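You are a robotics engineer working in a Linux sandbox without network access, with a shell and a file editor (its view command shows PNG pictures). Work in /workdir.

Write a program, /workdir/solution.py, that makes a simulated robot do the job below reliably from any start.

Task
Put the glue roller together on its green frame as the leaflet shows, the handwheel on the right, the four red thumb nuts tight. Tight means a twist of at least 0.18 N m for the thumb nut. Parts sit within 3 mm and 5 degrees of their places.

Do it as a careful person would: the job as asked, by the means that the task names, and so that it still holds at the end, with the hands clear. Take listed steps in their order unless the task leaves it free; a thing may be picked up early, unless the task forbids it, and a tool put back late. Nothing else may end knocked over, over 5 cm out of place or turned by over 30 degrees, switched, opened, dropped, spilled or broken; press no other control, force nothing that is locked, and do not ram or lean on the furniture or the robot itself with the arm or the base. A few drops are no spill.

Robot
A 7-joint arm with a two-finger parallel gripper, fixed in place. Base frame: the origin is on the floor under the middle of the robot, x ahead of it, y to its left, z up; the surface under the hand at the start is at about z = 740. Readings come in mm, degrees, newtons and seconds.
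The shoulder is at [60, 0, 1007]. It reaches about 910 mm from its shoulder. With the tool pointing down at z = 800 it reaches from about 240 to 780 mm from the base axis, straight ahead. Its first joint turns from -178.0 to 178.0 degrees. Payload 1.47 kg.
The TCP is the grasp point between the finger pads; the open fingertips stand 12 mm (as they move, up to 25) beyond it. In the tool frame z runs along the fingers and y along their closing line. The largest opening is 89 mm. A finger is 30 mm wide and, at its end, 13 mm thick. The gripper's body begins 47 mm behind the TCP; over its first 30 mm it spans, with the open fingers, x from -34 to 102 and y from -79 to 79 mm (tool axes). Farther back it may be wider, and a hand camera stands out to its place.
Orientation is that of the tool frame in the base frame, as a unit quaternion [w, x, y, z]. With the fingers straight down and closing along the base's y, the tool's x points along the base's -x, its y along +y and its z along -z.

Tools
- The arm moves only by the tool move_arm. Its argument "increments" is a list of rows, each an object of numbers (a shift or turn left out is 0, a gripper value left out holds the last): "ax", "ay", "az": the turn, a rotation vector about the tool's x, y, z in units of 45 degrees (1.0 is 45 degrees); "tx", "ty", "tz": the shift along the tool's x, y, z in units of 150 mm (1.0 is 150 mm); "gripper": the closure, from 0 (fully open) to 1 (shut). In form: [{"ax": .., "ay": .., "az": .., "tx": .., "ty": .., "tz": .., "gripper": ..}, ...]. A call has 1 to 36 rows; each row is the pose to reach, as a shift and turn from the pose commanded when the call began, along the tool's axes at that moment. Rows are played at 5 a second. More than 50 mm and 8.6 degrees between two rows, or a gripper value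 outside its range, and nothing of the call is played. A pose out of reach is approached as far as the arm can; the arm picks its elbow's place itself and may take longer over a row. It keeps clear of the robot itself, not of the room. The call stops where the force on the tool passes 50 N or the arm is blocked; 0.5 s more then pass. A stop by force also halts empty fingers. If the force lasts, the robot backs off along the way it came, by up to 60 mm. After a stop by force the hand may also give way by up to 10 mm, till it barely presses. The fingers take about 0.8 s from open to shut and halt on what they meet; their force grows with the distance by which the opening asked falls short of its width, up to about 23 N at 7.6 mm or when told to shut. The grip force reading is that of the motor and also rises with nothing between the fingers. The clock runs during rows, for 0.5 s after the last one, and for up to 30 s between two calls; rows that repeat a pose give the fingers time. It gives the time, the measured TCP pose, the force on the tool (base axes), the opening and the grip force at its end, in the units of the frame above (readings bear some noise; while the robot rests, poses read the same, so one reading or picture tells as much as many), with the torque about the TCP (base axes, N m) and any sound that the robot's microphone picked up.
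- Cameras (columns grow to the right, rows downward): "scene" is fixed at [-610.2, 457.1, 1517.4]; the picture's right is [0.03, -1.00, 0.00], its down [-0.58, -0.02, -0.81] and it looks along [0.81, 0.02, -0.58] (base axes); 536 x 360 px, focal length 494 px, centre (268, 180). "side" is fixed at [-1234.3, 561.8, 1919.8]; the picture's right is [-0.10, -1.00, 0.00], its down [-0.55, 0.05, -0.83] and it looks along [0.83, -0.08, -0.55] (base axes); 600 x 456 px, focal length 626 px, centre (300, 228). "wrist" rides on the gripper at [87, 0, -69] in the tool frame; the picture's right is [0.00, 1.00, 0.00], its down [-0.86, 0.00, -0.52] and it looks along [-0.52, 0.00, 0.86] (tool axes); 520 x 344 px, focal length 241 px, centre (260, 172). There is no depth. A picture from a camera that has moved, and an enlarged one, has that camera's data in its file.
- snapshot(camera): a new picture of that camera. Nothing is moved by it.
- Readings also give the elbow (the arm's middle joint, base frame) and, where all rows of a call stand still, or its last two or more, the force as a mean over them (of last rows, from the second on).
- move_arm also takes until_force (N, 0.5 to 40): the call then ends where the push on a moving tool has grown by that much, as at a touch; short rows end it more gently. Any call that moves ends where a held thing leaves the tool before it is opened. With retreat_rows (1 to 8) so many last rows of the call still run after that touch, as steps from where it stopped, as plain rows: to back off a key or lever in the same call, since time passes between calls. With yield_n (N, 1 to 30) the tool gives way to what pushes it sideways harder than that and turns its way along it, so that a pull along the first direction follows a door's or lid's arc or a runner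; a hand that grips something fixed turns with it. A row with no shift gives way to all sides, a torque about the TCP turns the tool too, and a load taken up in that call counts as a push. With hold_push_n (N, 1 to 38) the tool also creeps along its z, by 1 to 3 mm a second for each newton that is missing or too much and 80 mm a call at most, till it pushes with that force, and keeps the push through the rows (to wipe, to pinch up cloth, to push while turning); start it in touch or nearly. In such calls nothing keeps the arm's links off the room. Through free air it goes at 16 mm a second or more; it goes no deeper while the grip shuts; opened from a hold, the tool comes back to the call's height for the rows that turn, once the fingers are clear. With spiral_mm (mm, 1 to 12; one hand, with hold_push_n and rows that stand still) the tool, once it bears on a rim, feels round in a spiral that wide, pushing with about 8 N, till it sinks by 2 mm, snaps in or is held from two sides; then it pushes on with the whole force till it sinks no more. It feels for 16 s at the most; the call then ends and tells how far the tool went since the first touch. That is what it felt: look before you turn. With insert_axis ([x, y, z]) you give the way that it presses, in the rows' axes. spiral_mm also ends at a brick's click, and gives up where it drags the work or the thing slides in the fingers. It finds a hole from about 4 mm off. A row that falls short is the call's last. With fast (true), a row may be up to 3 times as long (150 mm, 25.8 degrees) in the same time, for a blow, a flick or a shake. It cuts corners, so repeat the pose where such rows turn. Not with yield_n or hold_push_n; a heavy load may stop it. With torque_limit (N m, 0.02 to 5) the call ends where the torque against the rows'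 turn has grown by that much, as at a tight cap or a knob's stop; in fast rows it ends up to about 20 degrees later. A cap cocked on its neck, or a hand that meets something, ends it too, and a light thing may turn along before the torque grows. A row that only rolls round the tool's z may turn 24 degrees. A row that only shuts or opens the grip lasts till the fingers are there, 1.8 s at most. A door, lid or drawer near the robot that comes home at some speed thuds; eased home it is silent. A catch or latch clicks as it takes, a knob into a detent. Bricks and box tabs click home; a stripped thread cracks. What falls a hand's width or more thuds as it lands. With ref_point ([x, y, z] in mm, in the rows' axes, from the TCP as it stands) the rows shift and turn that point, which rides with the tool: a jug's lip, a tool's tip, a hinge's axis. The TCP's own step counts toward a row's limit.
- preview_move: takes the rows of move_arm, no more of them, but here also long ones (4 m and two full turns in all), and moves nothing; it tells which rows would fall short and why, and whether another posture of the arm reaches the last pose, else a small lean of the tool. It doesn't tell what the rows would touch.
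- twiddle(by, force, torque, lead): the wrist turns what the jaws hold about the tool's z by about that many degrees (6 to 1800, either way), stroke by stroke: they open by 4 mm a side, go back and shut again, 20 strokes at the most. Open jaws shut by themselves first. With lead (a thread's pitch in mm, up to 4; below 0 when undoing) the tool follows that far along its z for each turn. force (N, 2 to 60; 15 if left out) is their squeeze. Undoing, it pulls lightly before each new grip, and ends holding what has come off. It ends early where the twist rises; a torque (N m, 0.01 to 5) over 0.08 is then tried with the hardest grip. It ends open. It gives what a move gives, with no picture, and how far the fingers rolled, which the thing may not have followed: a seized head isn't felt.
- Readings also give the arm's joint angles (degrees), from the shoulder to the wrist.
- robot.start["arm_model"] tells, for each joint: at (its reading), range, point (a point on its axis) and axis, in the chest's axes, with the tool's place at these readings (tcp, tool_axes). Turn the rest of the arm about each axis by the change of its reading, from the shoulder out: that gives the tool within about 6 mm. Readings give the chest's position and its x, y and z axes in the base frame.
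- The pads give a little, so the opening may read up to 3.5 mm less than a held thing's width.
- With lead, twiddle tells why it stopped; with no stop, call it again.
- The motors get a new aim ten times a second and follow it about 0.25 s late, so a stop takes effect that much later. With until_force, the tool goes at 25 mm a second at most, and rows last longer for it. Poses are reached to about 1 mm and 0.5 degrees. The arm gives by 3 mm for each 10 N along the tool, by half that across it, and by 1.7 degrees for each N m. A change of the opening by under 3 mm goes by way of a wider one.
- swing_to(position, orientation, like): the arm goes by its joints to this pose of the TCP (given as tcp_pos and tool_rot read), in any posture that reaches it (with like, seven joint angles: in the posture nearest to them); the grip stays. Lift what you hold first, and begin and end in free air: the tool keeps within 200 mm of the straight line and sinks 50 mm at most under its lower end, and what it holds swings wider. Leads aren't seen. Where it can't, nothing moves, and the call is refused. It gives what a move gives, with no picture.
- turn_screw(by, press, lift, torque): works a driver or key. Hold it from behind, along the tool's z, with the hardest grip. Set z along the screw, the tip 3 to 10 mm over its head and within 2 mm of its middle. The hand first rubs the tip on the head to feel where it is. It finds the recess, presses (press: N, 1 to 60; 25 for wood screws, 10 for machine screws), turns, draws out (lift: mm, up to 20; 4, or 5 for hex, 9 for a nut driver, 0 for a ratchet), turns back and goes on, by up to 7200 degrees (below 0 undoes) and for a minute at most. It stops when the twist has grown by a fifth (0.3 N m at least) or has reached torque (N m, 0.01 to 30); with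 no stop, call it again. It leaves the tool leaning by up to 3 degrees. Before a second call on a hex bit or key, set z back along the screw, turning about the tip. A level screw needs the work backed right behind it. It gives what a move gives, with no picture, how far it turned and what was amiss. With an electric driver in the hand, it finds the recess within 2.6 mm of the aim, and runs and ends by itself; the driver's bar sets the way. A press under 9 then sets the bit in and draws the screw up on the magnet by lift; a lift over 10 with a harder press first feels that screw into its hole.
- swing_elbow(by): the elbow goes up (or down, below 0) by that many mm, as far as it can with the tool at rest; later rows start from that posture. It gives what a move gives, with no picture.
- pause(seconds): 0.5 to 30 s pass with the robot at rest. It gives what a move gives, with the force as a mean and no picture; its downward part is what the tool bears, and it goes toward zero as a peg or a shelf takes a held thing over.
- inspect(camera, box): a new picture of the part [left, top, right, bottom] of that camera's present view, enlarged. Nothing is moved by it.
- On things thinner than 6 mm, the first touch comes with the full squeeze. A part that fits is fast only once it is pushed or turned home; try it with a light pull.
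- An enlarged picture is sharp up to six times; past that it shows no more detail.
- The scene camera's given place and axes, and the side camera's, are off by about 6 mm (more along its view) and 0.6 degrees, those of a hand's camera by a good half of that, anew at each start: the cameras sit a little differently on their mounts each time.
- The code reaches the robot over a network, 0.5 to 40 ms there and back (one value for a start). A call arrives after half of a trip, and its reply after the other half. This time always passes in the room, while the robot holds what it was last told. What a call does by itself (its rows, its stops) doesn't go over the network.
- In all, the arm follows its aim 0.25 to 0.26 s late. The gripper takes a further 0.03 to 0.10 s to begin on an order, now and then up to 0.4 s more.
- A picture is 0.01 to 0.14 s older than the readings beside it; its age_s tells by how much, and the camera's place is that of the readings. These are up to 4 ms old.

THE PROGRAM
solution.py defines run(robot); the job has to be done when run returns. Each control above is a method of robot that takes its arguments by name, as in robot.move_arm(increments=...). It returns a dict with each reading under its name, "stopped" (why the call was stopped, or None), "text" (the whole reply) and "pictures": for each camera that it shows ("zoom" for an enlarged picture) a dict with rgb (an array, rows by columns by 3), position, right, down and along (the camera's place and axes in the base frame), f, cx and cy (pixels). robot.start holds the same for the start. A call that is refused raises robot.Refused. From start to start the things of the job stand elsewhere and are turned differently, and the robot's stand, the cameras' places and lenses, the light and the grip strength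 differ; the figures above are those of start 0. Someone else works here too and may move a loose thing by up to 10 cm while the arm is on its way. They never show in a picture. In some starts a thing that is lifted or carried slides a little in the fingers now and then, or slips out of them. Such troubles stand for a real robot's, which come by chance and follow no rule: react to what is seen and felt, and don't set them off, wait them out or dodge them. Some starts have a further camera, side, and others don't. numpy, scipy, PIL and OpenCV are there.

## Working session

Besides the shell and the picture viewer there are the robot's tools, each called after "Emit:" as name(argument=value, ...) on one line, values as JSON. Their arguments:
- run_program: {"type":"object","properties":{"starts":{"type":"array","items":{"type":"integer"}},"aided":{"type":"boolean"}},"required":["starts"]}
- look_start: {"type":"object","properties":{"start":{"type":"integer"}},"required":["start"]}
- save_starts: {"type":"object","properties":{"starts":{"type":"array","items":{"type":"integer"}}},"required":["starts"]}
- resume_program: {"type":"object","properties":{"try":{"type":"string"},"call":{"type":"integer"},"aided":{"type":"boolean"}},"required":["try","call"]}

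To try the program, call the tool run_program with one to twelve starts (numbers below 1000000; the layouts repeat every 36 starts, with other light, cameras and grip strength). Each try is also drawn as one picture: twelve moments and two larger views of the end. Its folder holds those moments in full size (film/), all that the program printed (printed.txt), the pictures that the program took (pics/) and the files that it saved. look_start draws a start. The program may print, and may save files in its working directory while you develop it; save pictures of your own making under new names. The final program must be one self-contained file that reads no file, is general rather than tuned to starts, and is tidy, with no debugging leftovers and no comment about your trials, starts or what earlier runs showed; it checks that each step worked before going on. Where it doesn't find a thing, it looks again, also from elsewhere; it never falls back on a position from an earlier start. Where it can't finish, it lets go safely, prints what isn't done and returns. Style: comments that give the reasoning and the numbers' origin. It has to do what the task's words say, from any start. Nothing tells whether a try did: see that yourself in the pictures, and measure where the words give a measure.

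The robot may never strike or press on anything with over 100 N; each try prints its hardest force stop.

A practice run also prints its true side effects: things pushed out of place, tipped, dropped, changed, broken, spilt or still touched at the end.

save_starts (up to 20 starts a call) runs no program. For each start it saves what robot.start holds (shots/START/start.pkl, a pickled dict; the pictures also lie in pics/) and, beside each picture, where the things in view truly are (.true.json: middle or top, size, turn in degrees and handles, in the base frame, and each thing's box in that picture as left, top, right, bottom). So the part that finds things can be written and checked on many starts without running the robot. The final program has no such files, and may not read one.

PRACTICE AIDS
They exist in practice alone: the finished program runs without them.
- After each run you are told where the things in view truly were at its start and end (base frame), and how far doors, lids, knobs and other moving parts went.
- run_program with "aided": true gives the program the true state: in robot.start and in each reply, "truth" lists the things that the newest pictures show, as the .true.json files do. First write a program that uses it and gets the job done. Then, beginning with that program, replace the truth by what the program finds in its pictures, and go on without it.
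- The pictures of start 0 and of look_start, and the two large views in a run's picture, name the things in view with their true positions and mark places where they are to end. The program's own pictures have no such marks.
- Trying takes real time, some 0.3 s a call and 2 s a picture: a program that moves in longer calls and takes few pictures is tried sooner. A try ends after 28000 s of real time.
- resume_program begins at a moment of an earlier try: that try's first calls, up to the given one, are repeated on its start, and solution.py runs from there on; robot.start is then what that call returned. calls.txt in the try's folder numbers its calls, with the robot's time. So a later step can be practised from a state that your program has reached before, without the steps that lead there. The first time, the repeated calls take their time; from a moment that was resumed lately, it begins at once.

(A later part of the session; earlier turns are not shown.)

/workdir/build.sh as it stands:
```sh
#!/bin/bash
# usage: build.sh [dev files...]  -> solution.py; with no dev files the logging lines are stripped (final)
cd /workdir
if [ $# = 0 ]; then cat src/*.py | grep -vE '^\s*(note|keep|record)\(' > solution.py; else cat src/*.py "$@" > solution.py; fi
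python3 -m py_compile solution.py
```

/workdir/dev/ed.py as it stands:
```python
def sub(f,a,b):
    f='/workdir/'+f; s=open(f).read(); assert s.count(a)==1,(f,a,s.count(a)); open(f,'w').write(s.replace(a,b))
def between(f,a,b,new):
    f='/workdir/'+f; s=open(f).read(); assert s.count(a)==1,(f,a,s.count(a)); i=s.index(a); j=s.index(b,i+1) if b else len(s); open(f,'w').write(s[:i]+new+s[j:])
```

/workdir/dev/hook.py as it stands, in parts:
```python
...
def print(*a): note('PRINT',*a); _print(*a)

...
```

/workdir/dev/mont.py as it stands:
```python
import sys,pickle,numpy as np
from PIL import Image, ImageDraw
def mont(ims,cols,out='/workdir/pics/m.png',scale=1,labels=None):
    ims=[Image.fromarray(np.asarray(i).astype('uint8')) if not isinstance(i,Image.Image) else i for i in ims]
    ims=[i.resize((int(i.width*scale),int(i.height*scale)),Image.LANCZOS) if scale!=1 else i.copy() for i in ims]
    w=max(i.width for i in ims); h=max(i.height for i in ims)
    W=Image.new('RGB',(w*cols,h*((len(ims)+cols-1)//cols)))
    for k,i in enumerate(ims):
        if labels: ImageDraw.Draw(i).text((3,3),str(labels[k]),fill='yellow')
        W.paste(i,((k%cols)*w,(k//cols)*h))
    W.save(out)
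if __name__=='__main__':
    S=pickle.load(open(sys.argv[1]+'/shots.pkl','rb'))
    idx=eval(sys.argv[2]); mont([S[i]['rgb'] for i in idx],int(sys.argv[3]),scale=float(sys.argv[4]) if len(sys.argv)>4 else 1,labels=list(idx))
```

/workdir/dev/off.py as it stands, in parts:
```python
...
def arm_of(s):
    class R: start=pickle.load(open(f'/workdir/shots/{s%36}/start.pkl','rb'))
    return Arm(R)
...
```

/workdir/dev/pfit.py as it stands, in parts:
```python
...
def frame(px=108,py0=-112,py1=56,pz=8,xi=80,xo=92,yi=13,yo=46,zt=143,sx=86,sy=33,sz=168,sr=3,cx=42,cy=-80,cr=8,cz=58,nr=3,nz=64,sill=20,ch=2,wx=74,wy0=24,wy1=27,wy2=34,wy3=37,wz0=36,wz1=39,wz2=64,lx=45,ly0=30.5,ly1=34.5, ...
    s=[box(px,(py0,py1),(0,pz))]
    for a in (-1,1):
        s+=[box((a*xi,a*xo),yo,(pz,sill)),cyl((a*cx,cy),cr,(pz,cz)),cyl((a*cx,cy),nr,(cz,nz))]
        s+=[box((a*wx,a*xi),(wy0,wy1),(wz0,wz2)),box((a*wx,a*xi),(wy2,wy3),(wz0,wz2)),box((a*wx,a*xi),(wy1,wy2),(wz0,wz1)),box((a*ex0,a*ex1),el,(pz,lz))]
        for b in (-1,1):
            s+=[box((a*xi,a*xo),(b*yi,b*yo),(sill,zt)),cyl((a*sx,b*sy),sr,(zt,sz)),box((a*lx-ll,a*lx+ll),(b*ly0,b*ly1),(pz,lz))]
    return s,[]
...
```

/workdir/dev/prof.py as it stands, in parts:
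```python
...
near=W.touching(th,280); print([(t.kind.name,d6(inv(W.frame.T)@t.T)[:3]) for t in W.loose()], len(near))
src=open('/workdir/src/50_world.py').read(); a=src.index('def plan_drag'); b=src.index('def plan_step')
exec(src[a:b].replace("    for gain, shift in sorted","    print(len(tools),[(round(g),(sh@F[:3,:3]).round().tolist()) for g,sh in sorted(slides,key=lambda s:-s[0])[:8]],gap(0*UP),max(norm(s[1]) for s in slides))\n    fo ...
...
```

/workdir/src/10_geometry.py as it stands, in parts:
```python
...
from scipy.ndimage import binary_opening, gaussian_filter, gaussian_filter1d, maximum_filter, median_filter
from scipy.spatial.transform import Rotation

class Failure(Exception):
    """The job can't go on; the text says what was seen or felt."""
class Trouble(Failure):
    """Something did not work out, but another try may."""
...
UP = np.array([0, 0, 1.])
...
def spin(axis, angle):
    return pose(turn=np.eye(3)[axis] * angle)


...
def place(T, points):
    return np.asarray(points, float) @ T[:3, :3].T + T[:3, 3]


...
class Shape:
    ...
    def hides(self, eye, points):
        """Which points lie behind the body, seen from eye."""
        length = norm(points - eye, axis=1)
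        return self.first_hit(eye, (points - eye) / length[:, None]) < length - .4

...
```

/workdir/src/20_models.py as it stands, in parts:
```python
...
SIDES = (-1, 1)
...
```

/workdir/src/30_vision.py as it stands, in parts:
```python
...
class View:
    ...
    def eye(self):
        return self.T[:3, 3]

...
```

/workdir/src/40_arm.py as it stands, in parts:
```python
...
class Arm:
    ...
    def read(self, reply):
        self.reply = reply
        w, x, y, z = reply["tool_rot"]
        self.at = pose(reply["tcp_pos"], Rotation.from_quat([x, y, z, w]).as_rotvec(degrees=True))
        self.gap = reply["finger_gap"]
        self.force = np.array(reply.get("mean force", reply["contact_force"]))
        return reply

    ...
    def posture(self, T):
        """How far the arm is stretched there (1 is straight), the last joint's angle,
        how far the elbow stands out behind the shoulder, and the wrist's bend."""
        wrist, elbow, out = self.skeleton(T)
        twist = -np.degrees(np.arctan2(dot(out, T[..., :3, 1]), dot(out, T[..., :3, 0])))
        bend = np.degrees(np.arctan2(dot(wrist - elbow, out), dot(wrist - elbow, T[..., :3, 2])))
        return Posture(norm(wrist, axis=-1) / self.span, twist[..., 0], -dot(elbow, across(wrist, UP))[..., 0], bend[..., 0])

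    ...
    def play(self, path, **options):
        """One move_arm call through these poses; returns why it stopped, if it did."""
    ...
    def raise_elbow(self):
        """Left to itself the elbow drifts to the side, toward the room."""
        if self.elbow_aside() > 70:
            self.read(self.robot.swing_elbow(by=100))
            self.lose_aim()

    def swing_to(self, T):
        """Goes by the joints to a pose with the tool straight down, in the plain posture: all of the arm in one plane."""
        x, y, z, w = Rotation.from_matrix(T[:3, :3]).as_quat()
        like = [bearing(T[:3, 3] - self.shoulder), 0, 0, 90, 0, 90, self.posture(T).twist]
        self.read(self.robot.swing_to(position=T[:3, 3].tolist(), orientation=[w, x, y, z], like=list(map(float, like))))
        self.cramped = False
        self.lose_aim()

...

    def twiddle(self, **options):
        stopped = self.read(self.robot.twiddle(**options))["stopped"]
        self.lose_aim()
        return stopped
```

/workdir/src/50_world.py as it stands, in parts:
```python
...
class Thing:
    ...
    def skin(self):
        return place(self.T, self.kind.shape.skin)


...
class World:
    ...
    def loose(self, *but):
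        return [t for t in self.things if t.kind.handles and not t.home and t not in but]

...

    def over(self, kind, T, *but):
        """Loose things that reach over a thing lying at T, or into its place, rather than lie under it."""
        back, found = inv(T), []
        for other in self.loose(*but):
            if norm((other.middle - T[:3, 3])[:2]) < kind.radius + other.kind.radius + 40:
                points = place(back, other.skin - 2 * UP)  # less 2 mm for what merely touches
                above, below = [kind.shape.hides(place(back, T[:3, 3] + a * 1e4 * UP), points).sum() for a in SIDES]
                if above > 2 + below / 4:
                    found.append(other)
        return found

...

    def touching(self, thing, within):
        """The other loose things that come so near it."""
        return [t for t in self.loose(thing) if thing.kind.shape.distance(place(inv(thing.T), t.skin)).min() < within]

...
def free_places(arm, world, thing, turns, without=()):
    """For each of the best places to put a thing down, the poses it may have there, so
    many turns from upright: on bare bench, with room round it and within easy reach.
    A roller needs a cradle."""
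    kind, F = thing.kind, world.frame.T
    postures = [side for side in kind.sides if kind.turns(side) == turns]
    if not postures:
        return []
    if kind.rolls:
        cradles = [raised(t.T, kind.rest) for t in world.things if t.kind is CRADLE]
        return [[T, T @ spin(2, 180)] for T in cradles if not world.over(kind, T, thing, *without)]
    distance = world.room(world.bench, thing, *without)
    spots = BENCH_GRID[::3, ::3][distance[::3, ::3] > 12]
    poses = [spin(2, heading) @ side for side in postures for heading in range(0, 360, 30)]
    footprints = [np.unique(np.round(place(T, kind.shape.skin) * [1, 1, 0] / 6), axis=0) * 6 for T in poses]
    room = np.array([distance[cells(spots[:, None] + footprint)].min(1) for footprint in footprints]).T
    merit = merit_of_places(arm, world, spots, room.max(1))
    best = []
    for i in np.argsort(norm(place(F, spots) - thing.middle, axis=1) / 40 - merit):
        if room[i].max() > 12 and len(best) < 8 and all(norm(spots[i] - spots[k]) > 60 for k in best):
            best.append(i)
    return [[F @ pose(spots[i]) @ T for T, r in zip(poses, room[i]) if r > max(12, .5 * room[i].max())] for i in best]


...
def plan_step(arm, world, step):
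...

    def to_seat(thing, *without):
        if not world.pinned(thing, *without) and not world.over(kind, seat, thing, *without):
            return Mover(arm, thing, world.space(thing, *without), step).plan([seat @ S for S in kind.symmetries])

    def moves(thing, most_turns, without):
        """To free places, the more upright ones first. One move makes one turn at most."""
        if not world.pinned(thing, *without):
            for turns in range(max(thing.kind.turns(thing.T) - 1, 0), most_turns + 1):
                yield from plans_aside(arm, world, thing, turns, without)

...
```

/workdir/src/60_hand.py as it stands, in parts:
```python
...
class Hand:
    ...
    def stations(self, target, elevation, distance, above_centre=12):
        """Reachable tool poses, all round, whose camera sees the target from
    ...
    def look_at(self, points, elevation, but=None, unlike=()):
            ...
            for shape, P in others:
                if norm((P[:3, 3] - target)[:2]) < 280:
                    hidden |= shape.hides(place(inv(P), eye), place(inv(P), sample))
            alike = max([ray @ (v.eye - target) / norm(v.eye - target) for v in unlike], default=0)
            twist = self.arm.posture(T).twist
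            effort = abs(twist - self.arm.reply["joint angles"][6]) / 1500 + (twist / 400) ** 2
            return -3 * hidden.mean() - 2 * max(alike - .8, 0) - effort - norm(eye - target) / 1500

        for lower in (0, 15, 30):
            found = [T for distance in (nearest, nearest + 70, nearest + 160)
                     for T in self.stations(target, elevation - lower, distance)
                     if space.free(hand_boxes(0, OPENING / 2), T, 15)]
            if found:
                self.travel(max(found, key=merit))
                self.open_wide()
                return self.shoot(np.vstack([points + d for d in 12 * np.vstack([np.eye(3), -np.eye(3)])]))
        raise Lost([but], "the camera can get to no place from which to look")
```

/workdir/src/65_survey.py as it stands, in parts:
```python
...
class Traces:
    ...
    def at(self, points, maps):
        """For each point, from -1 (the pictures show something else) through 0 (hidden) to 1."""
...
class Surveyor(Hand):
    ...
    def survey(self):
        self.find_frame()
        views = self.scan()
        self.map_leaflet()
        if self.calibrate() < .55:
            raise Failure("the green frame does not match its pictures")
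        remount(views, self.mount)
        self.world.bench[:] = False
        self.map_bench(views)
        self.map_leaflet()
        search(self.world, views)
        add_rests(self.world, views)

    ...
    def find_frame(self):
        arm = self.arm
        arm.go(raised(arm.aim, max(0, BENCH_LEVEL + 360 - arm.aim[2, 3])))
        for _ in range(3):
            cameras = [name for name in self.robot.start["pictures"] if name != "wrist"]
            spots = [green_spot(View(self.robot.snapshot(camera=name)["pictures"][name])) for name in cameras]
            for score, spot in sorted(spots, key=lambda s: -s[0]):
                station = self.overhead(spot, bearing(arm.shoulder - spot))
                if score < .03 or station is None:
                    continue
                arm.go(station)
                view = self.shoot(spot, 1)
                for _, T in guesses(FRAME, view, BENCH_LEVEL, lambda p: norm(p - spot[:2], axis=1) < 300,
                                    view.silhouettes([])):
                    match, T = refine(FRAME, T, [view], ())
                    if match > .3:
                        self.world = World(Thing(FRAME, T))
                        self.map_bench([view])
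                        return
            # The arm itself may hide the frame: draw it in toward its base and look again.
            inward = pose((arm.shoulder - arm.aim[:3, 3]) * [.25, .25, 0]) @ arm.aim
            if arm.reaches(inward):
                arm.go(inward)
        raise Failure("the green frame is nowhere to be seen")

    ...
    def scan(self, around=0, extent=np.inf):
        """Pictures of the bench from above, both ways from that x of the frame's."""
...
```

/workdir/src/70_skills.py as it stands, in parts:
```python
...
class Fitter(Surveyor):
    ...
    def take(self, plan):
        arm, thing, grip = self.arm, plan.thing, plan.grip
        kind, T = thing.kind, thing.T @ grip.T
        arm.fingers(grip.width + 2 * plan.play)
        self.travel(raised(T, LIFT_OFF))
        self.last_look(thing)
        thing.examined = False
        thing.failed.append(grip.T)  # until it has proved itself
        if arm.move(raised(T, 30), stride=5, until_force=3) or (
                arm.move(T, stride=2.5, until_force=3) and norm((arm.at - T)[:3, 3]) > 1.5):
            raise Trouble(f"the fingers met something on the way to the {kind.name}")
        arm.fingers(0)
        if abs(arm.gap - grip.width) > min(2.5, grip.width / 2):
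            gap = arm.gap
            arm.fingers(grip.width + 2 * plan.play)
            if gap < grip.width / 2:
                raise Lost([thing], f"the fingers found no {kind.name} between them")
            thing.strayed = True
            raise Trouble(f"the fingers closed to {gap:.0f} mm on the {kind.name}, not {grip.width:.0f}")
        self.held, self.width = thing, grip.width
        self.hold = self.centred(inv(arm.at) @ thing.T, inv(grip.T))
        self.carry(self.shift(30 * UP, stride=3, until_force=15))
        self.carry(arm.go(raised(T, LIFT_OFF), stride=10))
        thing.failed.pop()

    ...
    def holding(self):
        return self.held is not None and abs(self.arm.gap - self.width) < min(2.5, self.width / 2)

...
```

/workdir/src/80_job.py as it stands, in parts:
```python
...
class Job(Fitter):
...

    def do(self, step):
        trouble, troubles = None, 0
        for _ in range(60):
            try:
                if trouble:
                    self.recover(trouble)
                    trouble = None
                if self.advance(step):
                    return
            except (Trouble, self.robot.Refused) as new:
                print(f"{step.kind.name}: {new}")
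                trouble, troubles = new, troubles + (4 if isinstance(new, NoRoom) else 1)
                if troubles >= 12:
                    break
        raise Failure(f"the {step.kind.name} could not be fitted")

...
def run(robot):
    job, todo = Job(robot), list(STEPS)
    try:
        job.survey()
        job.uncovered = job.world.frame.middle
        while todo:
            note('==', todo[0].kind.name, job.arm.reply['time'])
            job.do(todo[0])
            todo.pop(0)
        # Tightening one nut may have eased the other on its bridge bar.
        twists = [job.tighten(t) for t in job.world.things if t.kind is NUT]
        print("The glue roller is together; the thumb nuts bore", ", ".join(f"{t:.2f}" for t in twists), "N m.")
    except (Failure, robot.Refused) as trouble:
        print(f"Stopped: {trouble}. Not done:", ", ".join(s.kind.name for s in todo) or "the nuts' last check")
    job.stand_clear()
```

```bash
cd /workdir; cat src/30_vision.py; cat dev/ptest.py; cat dev/off.py
```

```text
# ---------------------------------------------------------------- pictures

BENCH_RGB = np.array([100., 124., 157.])  # the bench's blue when grey things look grey
DIRECTIONS = 8                            # of edges, over half a turn


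def ramp(x, zero, one):
    return np.clip((x - zero) / (one - zero), 0, 1)


def colour_share(rgb, colour):
    """0 to 1: how well balanced colours fit a paint. Ratios of the channels
    hold in shade and glare; brightness only parts black from metal."""
    r, g, b = np.moveaxis(np.log(rgb + 6), -1, 0)
    warm, yellow, light = r - g, g - b, rgb.mean(-1)
    grey = ramp(warm + yellow, -.3, -.2) * ramp(warm + yellow, .42, .3) * ramp(warm - yellow, -.2, -.12)
    return {
        "bench": lambda: (ramp(warm + yellow, -.2, -.3) * ramp(warm + yellow, -.9, -.75)
                          * ramp(yellow, -.08, -.14) * ramp(light, 25, 40)),
        "green": lambda: ramp(warm, -.06, -.12) * ramp(yellow, -.14, -.07),
        "red": lambda: ramp(warm - yellow, .3, .5),
        "orange": lambda: ramp(warm, .25, .4) * ramp(yellow, .13, .25),
        "brass": lambda: ramp(yellow, .25, .45) * ramp(yellow - 1.6 * warm, 0, .15),
        "wood": lambda: ramp(yellow, .15, .25) * ramp(warm, .08, .15) * ramp(warm, .6, .5),
        "metal": lambda: grey * ramp(light, 45, 70),
        "steel": lambda: grey * ramp(light, 20, 40),
        "black": lambda: np.maximum(grey * ramp(light, 125, 95), ramp(light, 70, 58) * ramp(yellow, .25, .1)),
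    }[colour]()


class View:
    """One picture, with the camera's pose and colours balanced on the bench."""

    def __init__(self, picture, mount=np.eye(4), fingers=None, balance=None):
        u, _, vt = np.linalg.svd(np.c_[picture["right"], picture["down"], picture["along"]])
        self.given = pose(picture["position"])
        self.given[:3, :3] = u @ vt
        self.T = self.given @ mount
        self.f = picture["f"]
        self.centre = np.array([picture["cx"], picture["cy"]]) - .5
        self.fingers = [fingers] if fingers else []
        rgb = picture["rgb"].astype(np.float32)
        self.size = np.array(rgb.shape[1::-1])
        self.balance = self._balance(rgb, balance)
        self.rgb = (rgb * self.balance).astype(np.float32)
        self.maps = {}

    @staticmethod
    def _balance(rgb, known):
        pixels = rgb[::3, ::3].reshape(-1, 3)
        r, g, b = pixels.T
        blue = pixels[(b > 1.15 * r) & (b > 1.06 * g) & (b < 1.9 * r) & (g > 1.03 * r) & (b > 50)]
        if len(blue) < .04 * len(pixels):
            return np.ones(3) if known is None else known
        return BENCH_RGB / np.median(blue, axis=0)

    @property
    def eye(self):
        return self.T[:3, 3]

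    def project(self, points):
        q = (points - self.eye) @ self.T[:3, :3]
        return q[..., :2] / np.maximum(q[..., 2:], 1) * self.f + self.centre

    def rays(self, uv):
        uv = (np.asarray(uv, float) - self.centre) / self.f
        rays = np.concatenate([uv, np.ones_like(uv[..., :1])], -1) @ self.T[:3, :3].T
        return rays / norm(rays, axis=-1, keepdims=True)

    def on_level(self, uv, z):
        """Where the rays through these pixels meet the height z."""
        rays = self.rays(uv)
        return self.eye + rays * (z - self.eye[2]) / np.minimum(rays[..., 2:], -.15)

    def pixel(self, point):
        """The size of a pixel at that point, in mm."""
        return (point - self.eye) @ self.T[:3, 2] / self.f

    def shows(self, points, others=()):
        uv = self.project(points)
        clear = ((uv > 3) & (uv < self.size - 4)).all(1)
        for shape, T in self.fingers + list(others):
            if clear.any() and self._may_hide(shape, T, points[clear]):
                back = inv(T)
                clear[clear] = ~shape.hides(place(back, self.eye), place(back, points[clear]))
        return clear

    def _may_hide(self, shape, T, points):
        a, b = self.project(place(T, shape.corners)), self.project(points)
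        return (a.min(0) < b.max(0)).all() and (b.min(0) < a.max(0)).all()

    def sample(self, uv):
        uv = np.asarray(uv, np.float32)
        return cv2.remap(self.rgb, uv[..., 0], uv[..., 1], cv2.INTER_LINEAR, borderMode=cv2.BORDER_REPLICATE)

    def match_edges(self, shape, T, reach, others, most):
        """For the shape's visible edge points: the point's number, the edge's
        normal in the picture, the offset along it to the likeliest edge, its
        contrast, and whether the edge is sure to show (on the outline, or
        round a face that is turned up)."""
        eye = place(inv(T), self.eye)
        i = shape.edges_seen(eye, most)
        points = place(T, shape.points[i])
        uv = self.project(points)
        tangent = self.project(points + shape.tangents[i] @ T[:3, :3].T) - uv
        length = norm(tangent, axis=1)
        keep = self.shows(points, others) & (length * self.pixel(T[:3, 3]) > .25)  # not seen end on
        if keep.sum() < 8:
            return None
        i, uv, tangent = i[keep], uv[keep], tangent[keep] / length[keep, None]
        normal = tangent[:, ::-1] * [1, -1]
        steps = np.arange(-int(2 * reach) - 5, int(2 * reach) + 6) / 2
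        line = uv[:, None] + steps[:, None] * normal[:, None]
        profile = sum(self.sample(line + k * tangent[:, None]) for k in (-1.5, 0, 1.5)) / 3
        slope = 2 * norm(gaussian_filter1d(profile, 1.4, axis=1, order=1, mode="nearest"), axis=2)
        left, mid, right, steps = slope[:, :-2], slope[:, 1:-1], slope[:, 2:], steps[1:-1]
        peak = (mid >= left) & (mid > right) & (np.abs(steps) <= reach)
        best = np.arange(len(uv)), np.argmax(peak * mid / (mid + 8) * np.exp(-(steps / reach) ** 2), axis=1)
        a, b, c = left[best], mid[best], right[best]
        offset = steps[best[1]] + np.clip((a - c) / np.minimum(a - 2 * b + c, -1e-6), -1, 1) / 4
        f1, f2 = [(n[i] * (eye - shape.points[i])).sum(1) > 0 for n in (shape.n1, shape.n2)]
        upper = np.maximum(shape.n1[i] @ T[2, :3], shape.n2[i] @ T[2, :3]) > .7
        return i, normal, offset, b * peak[best], (f1 != f2) | upper & ~shape.groove[i]

    def silhouettes(self, bodies):
        mask = np.zeros(self.size[::-1], np.uint8)
        for shape, T in bodies:
            for solid in shape.solids:
                corners = self.project(place(T, solid.corners)).round().astype(np.int32)
                cv2.fillConvexPoly(mask, cv2.convexHull(corners), 1)
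        return mask

    def level_map(self, z, cell):
        """The picture laid flat on the height z: the first cell's place, each
        cell's pixel, its colour, whether it shows, and edge strength by direction."""
        if (z, cell) not in self.maps:
            corners = self.on_level(np.array([[0, 0], [0, 1], [1, 0], [1, 1]]) * self.size, z)[:, :2]
            low = np.maximum(corners.min(0), self.eye[:2] - 600)
            high = np.minimum(corners.max(0), self.eye[:2] + 600)
            x, y = np.meshgrid(*[np.arange(a, b, cell) for a, b in zip(low, high)])
            uv = self.project(np.dstack([x, y, np.full_like(x, z)])).astype(np.float32)
            valid = cv2.remap(1 - self.silhouettes(self.fingers), uv, None, cv2.INTER_NEAREST) > 0
            rgb = cv2.GaussianBlur(self.sample(uv), (0, 0), .7)
            gx, gy = [cv2.Sobel(rgb, -1, *d, scale=1 / 8) for d in ((1, 0), (0, 1))]
            across = [np.sqrt((gx * np.float32(c) + gy * np.float32(s)) ** 2 @ np.ones(3, np.float32))
                      for c, s in ring((0, 0), 1, 2 * DIRECTIONS)[:DIRECTIONS]]
            edges = []
            for k in range(DIRECTIONS):  # an edge changes across its direction, not along it
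                e = np.maximum(across[k - DIRECTIONS // 2] - 1.5 * across[k], 0) * valid
                edges.append(cv2.GaussianBlur(e / (e + 5), (0, 0), .8).astype(np.float16))
            self.maps[z, cell] = low, uv, rgb, valid, np.array(edges)
        return self.maps[z, cell]


# ---------------------------------------------------------------- fitting models

BLOOM = .4  # mm by which an outline may look stouter or slimmer than it is
# How far a pose may be from its first guess: mm along and degrees about x, y, z.
STANDING = (20, 20, .05, .05, .05, 20)
TUMBLED = (20, 20, 15, 12, 12, 20)


def remount(views, mount):
    for view in views:
        view.T = view.given @ mount


def fit(shape, T, views, reaches, spread=STANDING, others=(), axes=np.eye(3), mount=None):
    """Moves a shape until its edges lie on those in the pictures, searching
    less far (mm) each round. With a mount, the camera's seat on the hand is
    fitted too and returned as well. Glare and rounded corners make a thing
    look a little stouter or slimmer; lest that be taken for a change of
    distance, it is an unknown of its own, the first."""
    spread = np.r_[BLOOM, spread, [] if mount is None else [3, 3, 3, .4, .4, .4]]
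    scale = np.r_[1, np.resize([1, 1, 1, *[np.pi / 180] * 3], len(spread) - 1)]
    total = np.zeros(len(spread))
    for reach in reaches:
        middle = place(T, shape.middle)
        slopes, misses, weights, widths = [], [], [], []
        for view in views:
            pixels = np.clip(reach / max(view.pixel(middle), .01), 2, 30)
            found = view.match_edges(shape, T, pixels, others, 450)
            if found is None:
                continue
            i, normal, offset, contrast, _ = found
            points = place(T, shape.points[i])
            q = (points - view.eye) @ view.T[:3, :3]
            g = np.c_[normal, -(normal * q[:, :2]).sum(1) / q[:, 2]] * view.f / q[:, 2:]
            h = g @ view.T[:3, :3].T
            stouter = (h @ T[:3, :3] * shape.outward[i]).sum(1)
            slope = np.c_[stouter, h @ axes, np.cross(points - middle, h) @ axes, -g, -np.cross(q, g)]
            slopes.append(slope[:, :len(spread)] * scale)
            misses.append(offset)
            # Neighbouring points err alike: a picture counts as about 100 good ones.
            weights.append(contrast / (contrast + 6) * (contrast > 1) * min(1, 100 / len(q)))
            widths.append(np.full(len(q), pixels / 3))
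        if not slopes:
            break
        J, miss, weight, width = map(np.concatenate, (slopes, misses, weights, widths))
        step = np.zeros(len(spread))
        for _ in range(6):
            w = weight / (1 + ((miss - J @ step) / width) ** 2) ** 2 / np.maximum(width, 1)
            step = np.linalg.solve(J.T @ (J * w[:, None]) + np.diag(spread ** -2.),
                                   J.T @ (w * miss) - total / spread ** 2)
        total[1:] += step[1:]
        T = about(middle, pose(axes @ step[1:4], axes @ step[4:7])) @ T
        if mount is not None:
            mount = mount @ pose(step[7:10], step[10:])
            remount(views, mount)
    return T if mount is None else (T, mount)


def slack(view):
    """In pixels: the camera's aim is known to about 0.17 degrees."""
    return max(1., .003 * view.f)


def edges_found(shape, T, views, others=(), most=450):
    """For the edge points that are sure to show: how well each is found in
    its picture (0 to 1), and along which of the shape's axes its edge runs."""
    found, ways = [], []
    for view in views:
        if matches := view.match_edges(shape, T, 2.5 * slack(view), others, most):
            i, _, offset, contrast, sure = matches
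            found += list((ramp(np.abs(offset) / slack(view), 1.5, .6) * ramp(contrast, 1, 3))[sure])
            ways += list(np.abs(shape.tangents[i[sure]]).argmax(1))
    return np.array(found), np.array(ways, int)


def evidence(shape, T, views, others=()):
    """Edge points found, less those missed. Of two poses that both fit well,
    this prefers the one that explains more of the pictures."""
    return np.sum(2 * edges_found(shape, T, views, others, 5000)[0] - 1)


def outline_share(shape, T, views, others=()):
    """A bar's short ends count for more than their length, or it could slide along itself."""
    found, ways = edges_found(shape, T, views, others)
    return np.average(found, weights=np.bincount(ways)[ways] ** -.6) if len(found) else 0


def agreement(kind, T, views, others=()):
    """0 to 1: the share of a thing's outline found in the pictures, times the
    share of its surface that has its colour. None if too little of it shows."""
    shape, paint, shown = kind.shape, [], []
    skin = some(shape.skin, 200)
    for view in views:
        eye = place(inv(T), view.eye)
        front = skin[~shape.hides(eye, skin)]
        shown.append(view.shows(place(T, front), others).sum() / max(len(front), 1))
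        # Colour is read well inside the outline, where nothing else is in front.
        inner = cv2.findNonZero(cv2.erode(view.silhouettes([(shape, T)]), np.ones((int(2 * slack(view) + 1) | 1,) * 2)))
        if inner is not None:
            uv = some(inner, 150).reshape(-1, 2)
            rays = view.rays(uv)
            depth = shape.first_hit(eye, rays @ T[:3, :3])
            col, row = uv[view.shows(view.eye + rays * depth[:, None], others)].T
            paint += list(colour_share(view.rgb[row, col], kind.colour))
    if not paint or max(shown) < .2:
        return None
    # Bright paints are dark on their shaded sides, but black is dark all over.
    return outline_share(shape, T, views, others) * ramp(np.mean(paint), *((.4, .8) if kind.colour == "black" else (.1, .55)))


def guesses(kind, view, level, allowed, known, most=4):
    """Likely poses of a thing that stands as it is laid out, at any allowed place and
    heading in one picture from above. `known` masks the pixels of things already found."""
    shape, rest, above = kind.shape, pose((0, 0, kind.rest)), np.array([0, 1, 5000.])
    points = place(rest, shape.points)
    radius = norm(points[:, :2], axis=1).max()
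    cell = 1. if radius < 55 else 2.
    low, uv, rgb, valid, edges = view.level_map(level, cell)
    known = cv2.remap(known, uv, None, cv2.INTER_NEAREST) > 0
    # Parts lie on the wooden rests, so what they cover may well be wood.
    paint = np.where(known, np.float32(.5 * (kind.colour == "wood")), colour_share(rgb, kind.colour)) * valid

    i = shape.edges_seen(above, 10000)
    upward, tangent = np.maximum(shape.n1[i, 2], shape.n2[i, 2]) > .3, shape.tangents[i]
    keep = np.flatnonzero((upward | shape.round[i]) & (np.abs(tangent[:, 2]) < .7))
    keep = keep[np.linspace(0, len(keep) - 1, 70).astype(int)]
    rim, rim_angle = points[i][keep], np.degrees(np.arctan2(tangent[keep, 1], tangent[keep, 0]))
    top = shape.skin[~shape.hides(above, shape.skin)]
    top = place(rest, top[np.linspace(0, len(top) - 1, 24).astype(int)]) * [.85, .85, 1]

    # Only places that have the thing's colour about them are tried.
    height = np.median(top[:, 2])
    eye_height = view.eye[2] - level
    row, col = 2 * np.argwhere(cv2.blur(paint, (11, 11))[::2, ::2] > .4).T
    spots = (low + np.c_[col, row] * cell - view.eye[:2]) * (1 - height / eye_height)
    spots = spots[allowed(spots + view.eye[:2])].astype(np.float32)

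    def shown_at(spots, model):
        flat = (spots[:, None] + model[:, :2]) * (eye_height / (eye_height - model[:, 2:])) + view.eye[:2]
        col, row = np.moveaxis(np.round((flat - low) / cell).astype(int), -1, 0)
        return np.clip(row, 0, len(paint) - 1), np.clip(col, 0, paint.shape[1] - 1)

    found = []
    headings = int(np.radians(kind.period) * radius / (2.5 * cell)) + 1
    for heading in np.linspace(0, kind.period, headings, endpoint=False):
        turn = spin(2, heading)
        share = paint[shown_at(spots, place(turn, top))].mean(1)
        near = np.flatnonzero(share > .4)
        direction = np.round((rim_angle + heading) * DIRECTIONS / 180).astype(int) % DIRECTIONS
        score = edges[(direction, *shown_at(spots[near], place(turn, rim)))].mean(1, dtype=np.float32)
        score *= ramp(share[near], 0, .7)
        found += [(score[k], heading, spots[near[k]] + view.eye[:2]) for k in np.argsort(-score)[:30]]
    best = []
    for score, heading, spot in sorted(found, key=lambda f: -f[0]):
        if score < .12 or len(best) == most:
            break
        if all(norm(spot - T[:2, 3]) > 15 for _, T in best):
            best.append((score, pose((*spot, level), (0, 0, heading)) @ rest))
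    return best


exec(open('/workdir/dev/off.py').read())
class R: pass
for s in eval(sys.argv[1]):
    r=R(); r.start=pickle.load(open(f'shots/{s}/start.pkl','rb')); arm=Arm(r)
    F=frame_of(allT[s]); W=true_world(allT[s],F); out=[]; t0=time.time()
    W.leaflet[(BENCH_GRID[0,:,0]>-575)&(BENCH_GRID[0,:,0]<-140)]=158; W.top=np.array([[-620,620],[-160,270.]])
    for t in W.loose():
        if t.kind is FEED and t.T[2,3]>742: t.T[2,3]=757.5
    for st in STEPS:
        if not [t for t in W.loose() if t.kind is st.kind]: continue
        for k in range(5):
            t=time.time()
            try: p,final=plan_step(arm,W,st)
            except Trouble as e:
                th=[t for t in W.loose() if t.kind is st.kind][0]; out.append(f'FAIL {st.kind.name[:5]} at {place(inv(F),th.middle)[:2].round()}'); th.T=F@pose(st.seat); th.home=True; break
            th=p.thing; T=th.T@p.grip.T; T2=p.goal@p.grip.T
            if not final or p.cost>30 or len(sys.argv)>2: out.append(f"{st.kind.name[:5]}:{'seat' if final else 'park '+th.kind.name[:5]} {place(inv(F),th.middle)[:2].round().astype(int)}->{place(inv(F),p.goal[:3,3])[:2].round().astype(int)} c{p.cost:.0f} p{p.play} w{p.grip.width:.0f} l{np.degrees(np.arccos(min(1,-T[2,2]))):.0f} {time.time()-t:.0f}s")
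            th.T=p.goal; th.aside=True
            if final: th.home=True; break
        else: out.append('LOOP')
    print(s,f'{time.time()-t0:.0f}s',' | '.join(out),flush=True)
import sys,glob,pickle,time; sys.path.insert(0,'/workdir/dev')
from mont import mont
for f in sorted(glob.glob('/workdir/src/*.py')): exec(compile(open(f).read(),f,'exec'))
np.set_printoptions(suppress=True,precision=2,linewidth=170)
KINDS={k.name:k for k in [BRASS,TROUGH,STEEL,FEED,WIPER,SPACER,RUBBER,BLACK,BRIDGE,NUT]}
allT=pickle.load(open('/workdir/dev/allT.pkl','rb'))
def true_pose(t):
    k=KINDS[t['name']]; return pose(t['centre'],(0,0,t['yaw']))@pose(-k.shape.middle)
def overlay(view,items,scale=1.5,others=(),raw=False):
    im=cv2.resize(np.clip(view.rgb/view.balance,0,255).astype('uint8'),None,fx=scale,fy=scale,interpolation=cv2.INTER_CUBIC)
    for sh,T in items:
        P=place(T,sh.points[sh.edges_seen(place(inv(T),view.eye),900)]); P=P[view.shows(P,others)]
        for q in (view.project(P)+.5)*scale-.5: cv2.circle(im,(int(round(q[0]*8)),int(round(q[1]*8))),5,(255,0,255),-1,cv2.LINE_AA,3)
    return im
def mkview(p,mount=np.eye(4)): return View(p,mount,(fingers_shape(round(p['gap'])),p['at']))
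WOODEN_RESTS=[CRADLE,REST_UNDER[WIPER],REST_UNDER[BRIDGE],FEED_REST]
def true_world(truth,F):
    W=World(Thing(FRAME,F))
    for t in truth:
        if t['name'] in KINDS: W.things.append(Thing(KINDS[t['name']],true_pose(t)))
    for k,p in zip([0,0,1,2,3],[(-280,-80),(-280,5),(0,120),(360,100),(400,-45)]): W.things.append(Thing(WOODEN_RESTS[k],F@pose((*p,0))))
    W.clutter=place(F,[(x,158+z*.305,z) for x in range(-575,-140,5) for z in range(0,295,5)])
    W.walls=[(F[:3,1],F[:3,1]@F[:3,3]+295),(F[:3,0],F[:3,0]@F[:3,3]+726)]
    W.top=np.array([[-620,620],[-160,270.]]); W.leaflet[(BENCH_GRID[0,:,0]>-575)&(BENCH_GRID[0,:,0]<-140)]=158
    W.bench=W.on_top(place(F,BENCH_GRID.reshape(-1,3))).reshape(W.bench.shape); W.bench[cells(place(inv(F),W.space().points))]=False
    return W
def frame_of(truth):
    w=[t for t in truth if t['name']=='orange wiper bar'][0]
    return pose([*w['centre'][:2],740],(0,0,w['yaw']))@pose((0,-120,0))
def load_scan(d):
    F,top,walls,clutter,vs=pickle.load(open(d+'/scan.pkl','rb')); views=[]
    for x in vs:
        v=View.__new__(View); v.__dict__.update(x); v.rgb=(x['rgb']*v.balance).astype(np.float32); v.fingers=[(fingers_shape(89),x['fingers'])]; v.maps={}; views.append(v)
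    W=World(Thing(FRAME,F)); W.top,W.walls,W.clutter=top,walls,clutter
    h=Surveyor.__new__(Surveyor); h.world=W; h.map_bench(views); h.map_leaflet()
    return W,views
import json
from PIL import Image
ALLK={k.name:k for k in PARTS+[FRAME]+WOODEN_RESTS}
def load_world(path):
    S=pickle.load(open(path,'rb'))
    def th(d):
        t=Thing(ALLK[d['kind']],d['T']); t.__dict__.update({**d,'kind':t.kind}); return t
    W=World(th(S['frame'])); W.things=[th(d) for d in S['things']]; W.__dict__.update(S['world']); return W,S
_small={}
def raw_of(d,n):
    sm=lambda f:cv2.resize(cv2.imread(f),(52,34),interpolation=cv2.INTER_AREA).astype(float)
    if d not in _small: pics=sorted(glob.glob(d+'/pics/*zoom.png')); _small[d]=pics,np.array([sm(f) for f in pics])
    pics,small=_small[d]; return pics[np.abs(small-sm(glob.glob(f'{d}/v{int(n):03d}*')[0])).mean((1,2,3)).argmin()]
def view_of(f,mount,gap=89):
    j=json.load(open(f[:-3]+'json')); j['rgb']=np.array(Image.open(f).convert('RGB')); v=View(j,mount)
    return v
def arm_of(s):
    class R: start=pickle.load(open(f'/workdir/shots/{s%36}/start.pkl','rb'))
    return Arm(R)
def d6(T): return np.r_[T[:3,3],turn_of(T)].round(1)

def note(*a): print('  ',*[round(float(x),2) if isinstance(x,(float,np.floating)) else x for x in a])
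def keep(*a): pass
def record(*a): pass
def load_rec(path):
    W,S=load_world(path); views=[]
    for x in S['views']:
        v=View.__new__(View); v.__dict__.update(x); v.rgb=(cv2.imdecode(x['rgb'],1)*v.balance).astype(np.float32); v.fingers=[(fingers_shape(g),T) for g,T in x['fingers']]; v.maps={}; views.append(v)
    S['what']=W.things[S['what']] if isinstance(S['what'],int) else [ALLK[k] for k in S['what']]
    return W,views,S
```

```bash
cd /workdir
cat > /tmp/e.py <<'E'
exec(open('dev/ed.py').read())
sub('src/40_arm.py','''    def swing_to(self, T):''','''    def untwist(self):
        """Rolls the tool to the middle of the last joint's range, from where it can turn either way."""
        twist = self.reply["joint angles"][6]
        self.play([self.aim @ spin(2, -twist * min(k / 22, 1)) for k in range(1, 26)])
        self.raise_elbow()

    def swing_to(self, T):''')
sub('src/65_survey.py','''BENCH_LEVEL + 360 - arm.aim[2, 3])))
''','''BENCH_LEVEL + 360 - arm.aim[2, 3])))
        arm.untwist()
''')
sub('src/65_survey.py','''        self.find_frame()
        views = self.scan()''','''        self.mount = np.eye(4)
        self.find_frame()
        views = self.scan()''')
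sub('src/65_survey.py','raise Failure("the green frame does not match its pictures")','raise Trouble("the green frame does not match its pictures")')
sub('src/80_job.py','''    def do(self, step):''','''    def begin(self):
        for _ in range(3):
            try:
                self.survey()
                self.uncovered = self.world.frame.middle
                return
            except (Trouble, self.robot.Refused) as trouble:
                print(f"survey: {trouble}")
        raise Failure("the bench could not be surveyed")

    def do(self, step):''')
sub('src/80_job.py','''        job.survey()
        job.uncovered = job.world.frame.middle
''','''        job.begin()
''')
sub('src/60_hand.py','''        for lower in (0, 15, 30):
            found = [T for distance in (nearest, nearest + 70, nearest + 160)
                     for T in self.stations(target, elevation - lower, distance)''','''        for lowered in range(elevation, 20, -15):  # far things can only be seen at a slant
            found = [T for distance in (nearest, nearest + 70, nearest + 160)
                     for T in self.stations(target, lowered, distance)''')
sub('src/70_skills.py','''        if abs(arm.gap - grip.width) > min(2.5, grip.width / 2):
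''','''        if not arm.holds(grip.width):
''')
sub('src/70_skills.py','''abs(self.arm.gap - self.width) < min(2.5, self.width / 2)''','''self.arm.holds(self.width)''')
sub('src/40_arm.py','''    def twiddle(self''','''    def holds(self, width):
        """Whether the opening fits that width. The pads give a little, but empty they shut."""
        return -min(2.5, width / 2) < self.gap - width < 2.5

    def twiddle(self''')
between('src/50_world.py','    def over(self, kind, T, *but):','    def touching(','''    def over(self, kind, T, things):
        """Those that reach over a thing lying at T, or into its place, rather than lie under it."""
        back, found = inv(T), []
        for other in things:
            if norm((other.middle - T[:3, 3])[:2]) < kind.radius + other.kind.radius + 40:
                points = place(back, other.skin - 2 * UP)  # less 2 mm for what merely touches
                above, below = [kind.shape.hides(place(back, T[:3, 3] + a * 1e4 * UP), points).sum() for a in SIDES]
                if above > 2 + below / 4:
                    found.append(other)
        return found

    def pinned(self, thing, *but):
        """Whether another lies on it. Two that seem to lie on each other only touch."""
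        return any(not self.over(other.kind, other.T, [thing]) for other in self.over(thing.kind, thing.T, self.loose(thing, *but)))

    def roofed(self, thing):
        """Whether a fitted part stands over it, which lifting it would throw off its seat."""
        return bool(self.over(thing.kind, thing.T, [t for t in self.things if t.home]))

    def vacant(self, kind, T, *but):
        """Whether, seen from above, no loose thing comes within a few millimetres of one lying at T."""
        outline = KDTree(place(T, kind.shape.skin)[:, :2])
        return all(outline.query(t.skin[:, :2], distance_upper_bound=5)[0].min() > 5 for t in self.loose(*but))

''')
sub('src/10_geometry.py','from scipy.spatial.transform','from scipy.spatial import KDTree\nfrom scipy.spatial.transform')
sub('src/50_world.py','if not world.over(kind, T, thing, *without)]','if not world.over(kind, T, world.loose(thing, *without))]')
sub('src/50_world.py','''        if not world.pinned(thing, *without) and not world.over(kind, seat, thing, *without):''','''        if liftable(thing, without) and world.vacant(kind, seat, thing, *without):''')
sub('src/50_world.py','''    def to_seat(thing, *without):''','''    def liftable(thing, without):
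        return not world.pinned(thing, *without) and not world.roofed(thing)

    def to_seat(thing, *without):''')
sub('src/50_world.py','''        if not world.pinned(thing, *without):
            for turns''','''        if liftable(thing, without):
            for turns''')
E
python3 /tmp/e.py; grep -n "\.over(\|pinned" src/*.py dev/*.py | cut -c1-170; ./build.sh dev/hook.py
cat > /tmp/t.py <<'E'
exec(open('/workdir/dev/off.py').read())
a=arm_of(0); print(a.posture(a.at).twist, a.posture(a.at@spin(2,10)).twist, a.reply['joint angles'][6])
E
python3 /tmp/t.py; dev/L 028_start126 200 | grep -n -B6 -A3 "no longer\|slid in" | cut -c1-200 | head -90
```

```text
src/50_world.py:136:    def pinned(self, thing, *but):
src/50_world.py:138:        return any(not self.over(other.kind, other.T, [thing]) for other in self.over(thing.kind, thing.T, self.loose(thing, *but)))
src/50_world.py:142:        return bool(self.over(thing.kind, thing.T, [t for t in self.things if t.home]))
src/50_world.py:290:        return [[T, T @ spin(2, 180)] for T in cradles if not world.over(kind, T, world.loose(thing, *without))]
src/50_world.py:387:        return not world.pinned(thing, *without) and not world.roofed(thing)
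src/50_world.py:404:        if not world.pinned(thing, *without):
-114.1036869024768 -104.1036869024768 -114.2
42-== steel glue roller 561.9
43-examined steel glue roller [0.3, -0.2, -0.0, -0.0, -0.0, -0.1] 0.85 2 [-280.1, -80.9, 38.1, -0.0, 0.0, -0.0] 0
44-plan steel glue roller seat 8.39 8 44
45-last look [0.4, 0.2, -0.0, -0.0, -0.0, 0.0] 0.86
46-in hand True 0.41 0.54 0.85 [-2.0, -0.2, 1.2, 0.0, 4.7, 0.2]
47-fall 14.67
48:PRINT steel glue roller: the steel glue roller has slid in the fingers too far to be seated
49-in hand False 0.7 0.85 0.88 [-0.8, -0.4, -0.0, 0.1, -0.2, 0.3]
50-examined steel glue roller [-1.1, -0.6, -0.0, 0.0, 0.0, -0.1] 0.8 2 [-279.3, -80.1, 38.1, -0.0, -0.0, -180.0] 0
51-plan steel glue roller seat 7.67 8 44
--
107-down [0.2, -1.0, 1.0, -0.2, 0.1, -0.0] [-0.7 0.4 0.3]
108-seat [-0.3, 0.1, 0.1, 0.1, 0.6, 0.4] 0.97 2
109-== black 1214.8
110-examined black [0.2, 0.1, -0.0, 0.0, -0.0, -0.1] 0.9 2 [170.6, 13.5, -0.1, -0.0, 0.0, 109.6] 0
111-plan black seat 6.6 8 20
112-last look [-0.3, -0.6, -0.0, 0.0, -0.0, 0.1] 0.1
113:PRINT black: the black is no longer where it was seen
114-examined black [0.3, 0.2, -0.9, 0.3, 0.7, -179.8] 0.91 3 [170.3, 13.5, -0.9, -0.3, 0.5, -70.3] 0
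115-FIND ['black'] -> [('black', [170.3, 13.5, 0.1, -0.3, 0.5, -70.3])]
116-plan black seat 6.62 8 20
117-last look [0.1, 0.7, -0.0, 0.0, -0.0, -0.2] 0.0
118:PRINT black: the black is no longer where it was seen
119-examined black [0.0, 0.4, -1.4, 0.4, -0.1, 0.2] 0.92 3 [170.2, 13.2, -1.4, 0.3, 0.4, 109.7] 0
120-FIND ['black'] -> [('black', [170.2, 13.2, 0.1, 0.3, 0.4, 109.7])]
121-plan black seat 6.62 8 20
122-last look [0.2, -0.7, -0.0, -0.0, -0.0, -0.1] 0.13
123:PRINT black: the black is no longer where it was seen
124-examined black [0.3, -0.2, -0.0, 0.0, 0.0, -179.8] 0.91 3 [170.6, 13.6, -0.1, -0.0, -0.0, -70.3] 0
125-FIND ['black'] -> [('black', [170.6, 13.6, -0.0, -0.0, -0.0, -70.3])]
126-plan black seat 6.6 8 20
127-last look [-0.0, 0.2, -0.0, -0.0, 0.0, 0.1] 0.0
128:PRINT black: the black is no longer where it was seen
129-examined black [0.2, 0.3, -1.2, 0.4, -0.0, 0.1] 0.91 3 [170.3, 13.4, -1.3, 0.2, 0.4, 109.7] 0
130-FIND ['black'] -> [('black', [170.3, 13.4, 0.1, 0.2, 0.4, 109.7])]
131-plan black seat 6.62 8 20
```

```bash
cd /workdir; grep -n -A2 "last look \[-0.3, -0.6\|last look \[0.1, 0.7\|examined black \[0.2, 0.1" runs/028_start126/log.txt | cut -c1-150; dev/L 028_start126 200 | sed -n 131,140p; cat dev/mm.py; grep -h "no longer\|slid in\|met something\|sticks\|closed to" runs/02[678]*/log.txt | sort | uniq -c | sort -rn
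```

```text
232:last look [-0.3, -0.6, -0.0, 0.0, -0.0, 0.1] 0.1
233-#v 50
234-PRINT black bearing block: the black bearing block is no longer where it was seen
--
242:last look [0.1, 0.7, -0.0, 0.0, -0.0, -0.2] 0.0
243-#v 52
244-PRINT black bearing block: the black bearing block is no longer where it was seen
plan black seat 6.62 8 20
last look [0.1, -0.5, -0.0, -0.0, 0.0, 0.1] 0.41
in hand False 0.99 0.99 0.99 [-0.7, 0.2, 0.9, -0.1, 0.1, -0.0]
fall 0.0
down [0.1, -0.3, 0.9, -0.0, -0.0, 0.0] [-0.8 -0.9 0.5]
seat [-0.2, 0.3, -0.4, 0.0, -0.1, 0.2] 0.98 2
== bridge bar 1511.1
examined bridge bar [0.2, -0.5, -0.0, -0.0, 0.0, 0.0] 0.97 2 [334.8, 100.1, 16.6, 0.0, 0.0, 179.9] 0
plan bridge bar seat 8.46 5 20
last look [-0.1, -0.1, -0.0, -0.0, 0.0, -0.0] 0.99
# mm.py RUN cols scale s/n ... -> montage of overlays from several starts
import sys,glob; sys.path.insert(0,'/workdir/dev')
from mont import *
mont([Image.open(glob.glob(f"/workdir/runs/{sys.argv[1]}_start{a.split('/')[0]}/v{int(a.split('/')[1]):03d}*")[0]) for a in sys.argv[4:]],int(sys.argv[2]),scale=float(sys.argv[3]))
     12 PRINT brass bearing block: the fingers met something on the way to the brass bearing block
      4 PRINT black bearing block: the black bearing block is no longer where it was seen
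      3 PRINT glue trough: the glue trough is no longer where it was seen
      2 PRINT thumb nut: the fingers closed to 0 mm on the thumb nut, not 26
      1 PRINT thumb nut: the thumb nut is no longer where it was seen
      1 PRINT steel glue roller: the steel glue roller has slid in the fingers too far to be seated
      1 PRINT glue trough: the fingers closed to 3 mm on the glue trough, not 2
      1 PRINT brass bearing block: the fingers closed to 0 mm on the brass bearing block, not 20
      1 PRINT brass bearing block: the brass bearing block has slid in the fingers too far to be seated
      1 PRINT black bearing block: the fingers closed to 0 mm on the black bearing block, not 20
```

```bash
cd /workdir; python3 dev/mm.py 028 3 0.9 126/49 126/50 126/52; (timeout 570 python3 dev/ptest.py "range(0,36,2)" > /tmp/p0.txt 2>&1 &) ; (timeout 570 python3 dev/ptest.py "range(1,36,2)" > /tmp/p1.txt 2>&1 &)
```

```text
(no output)
```

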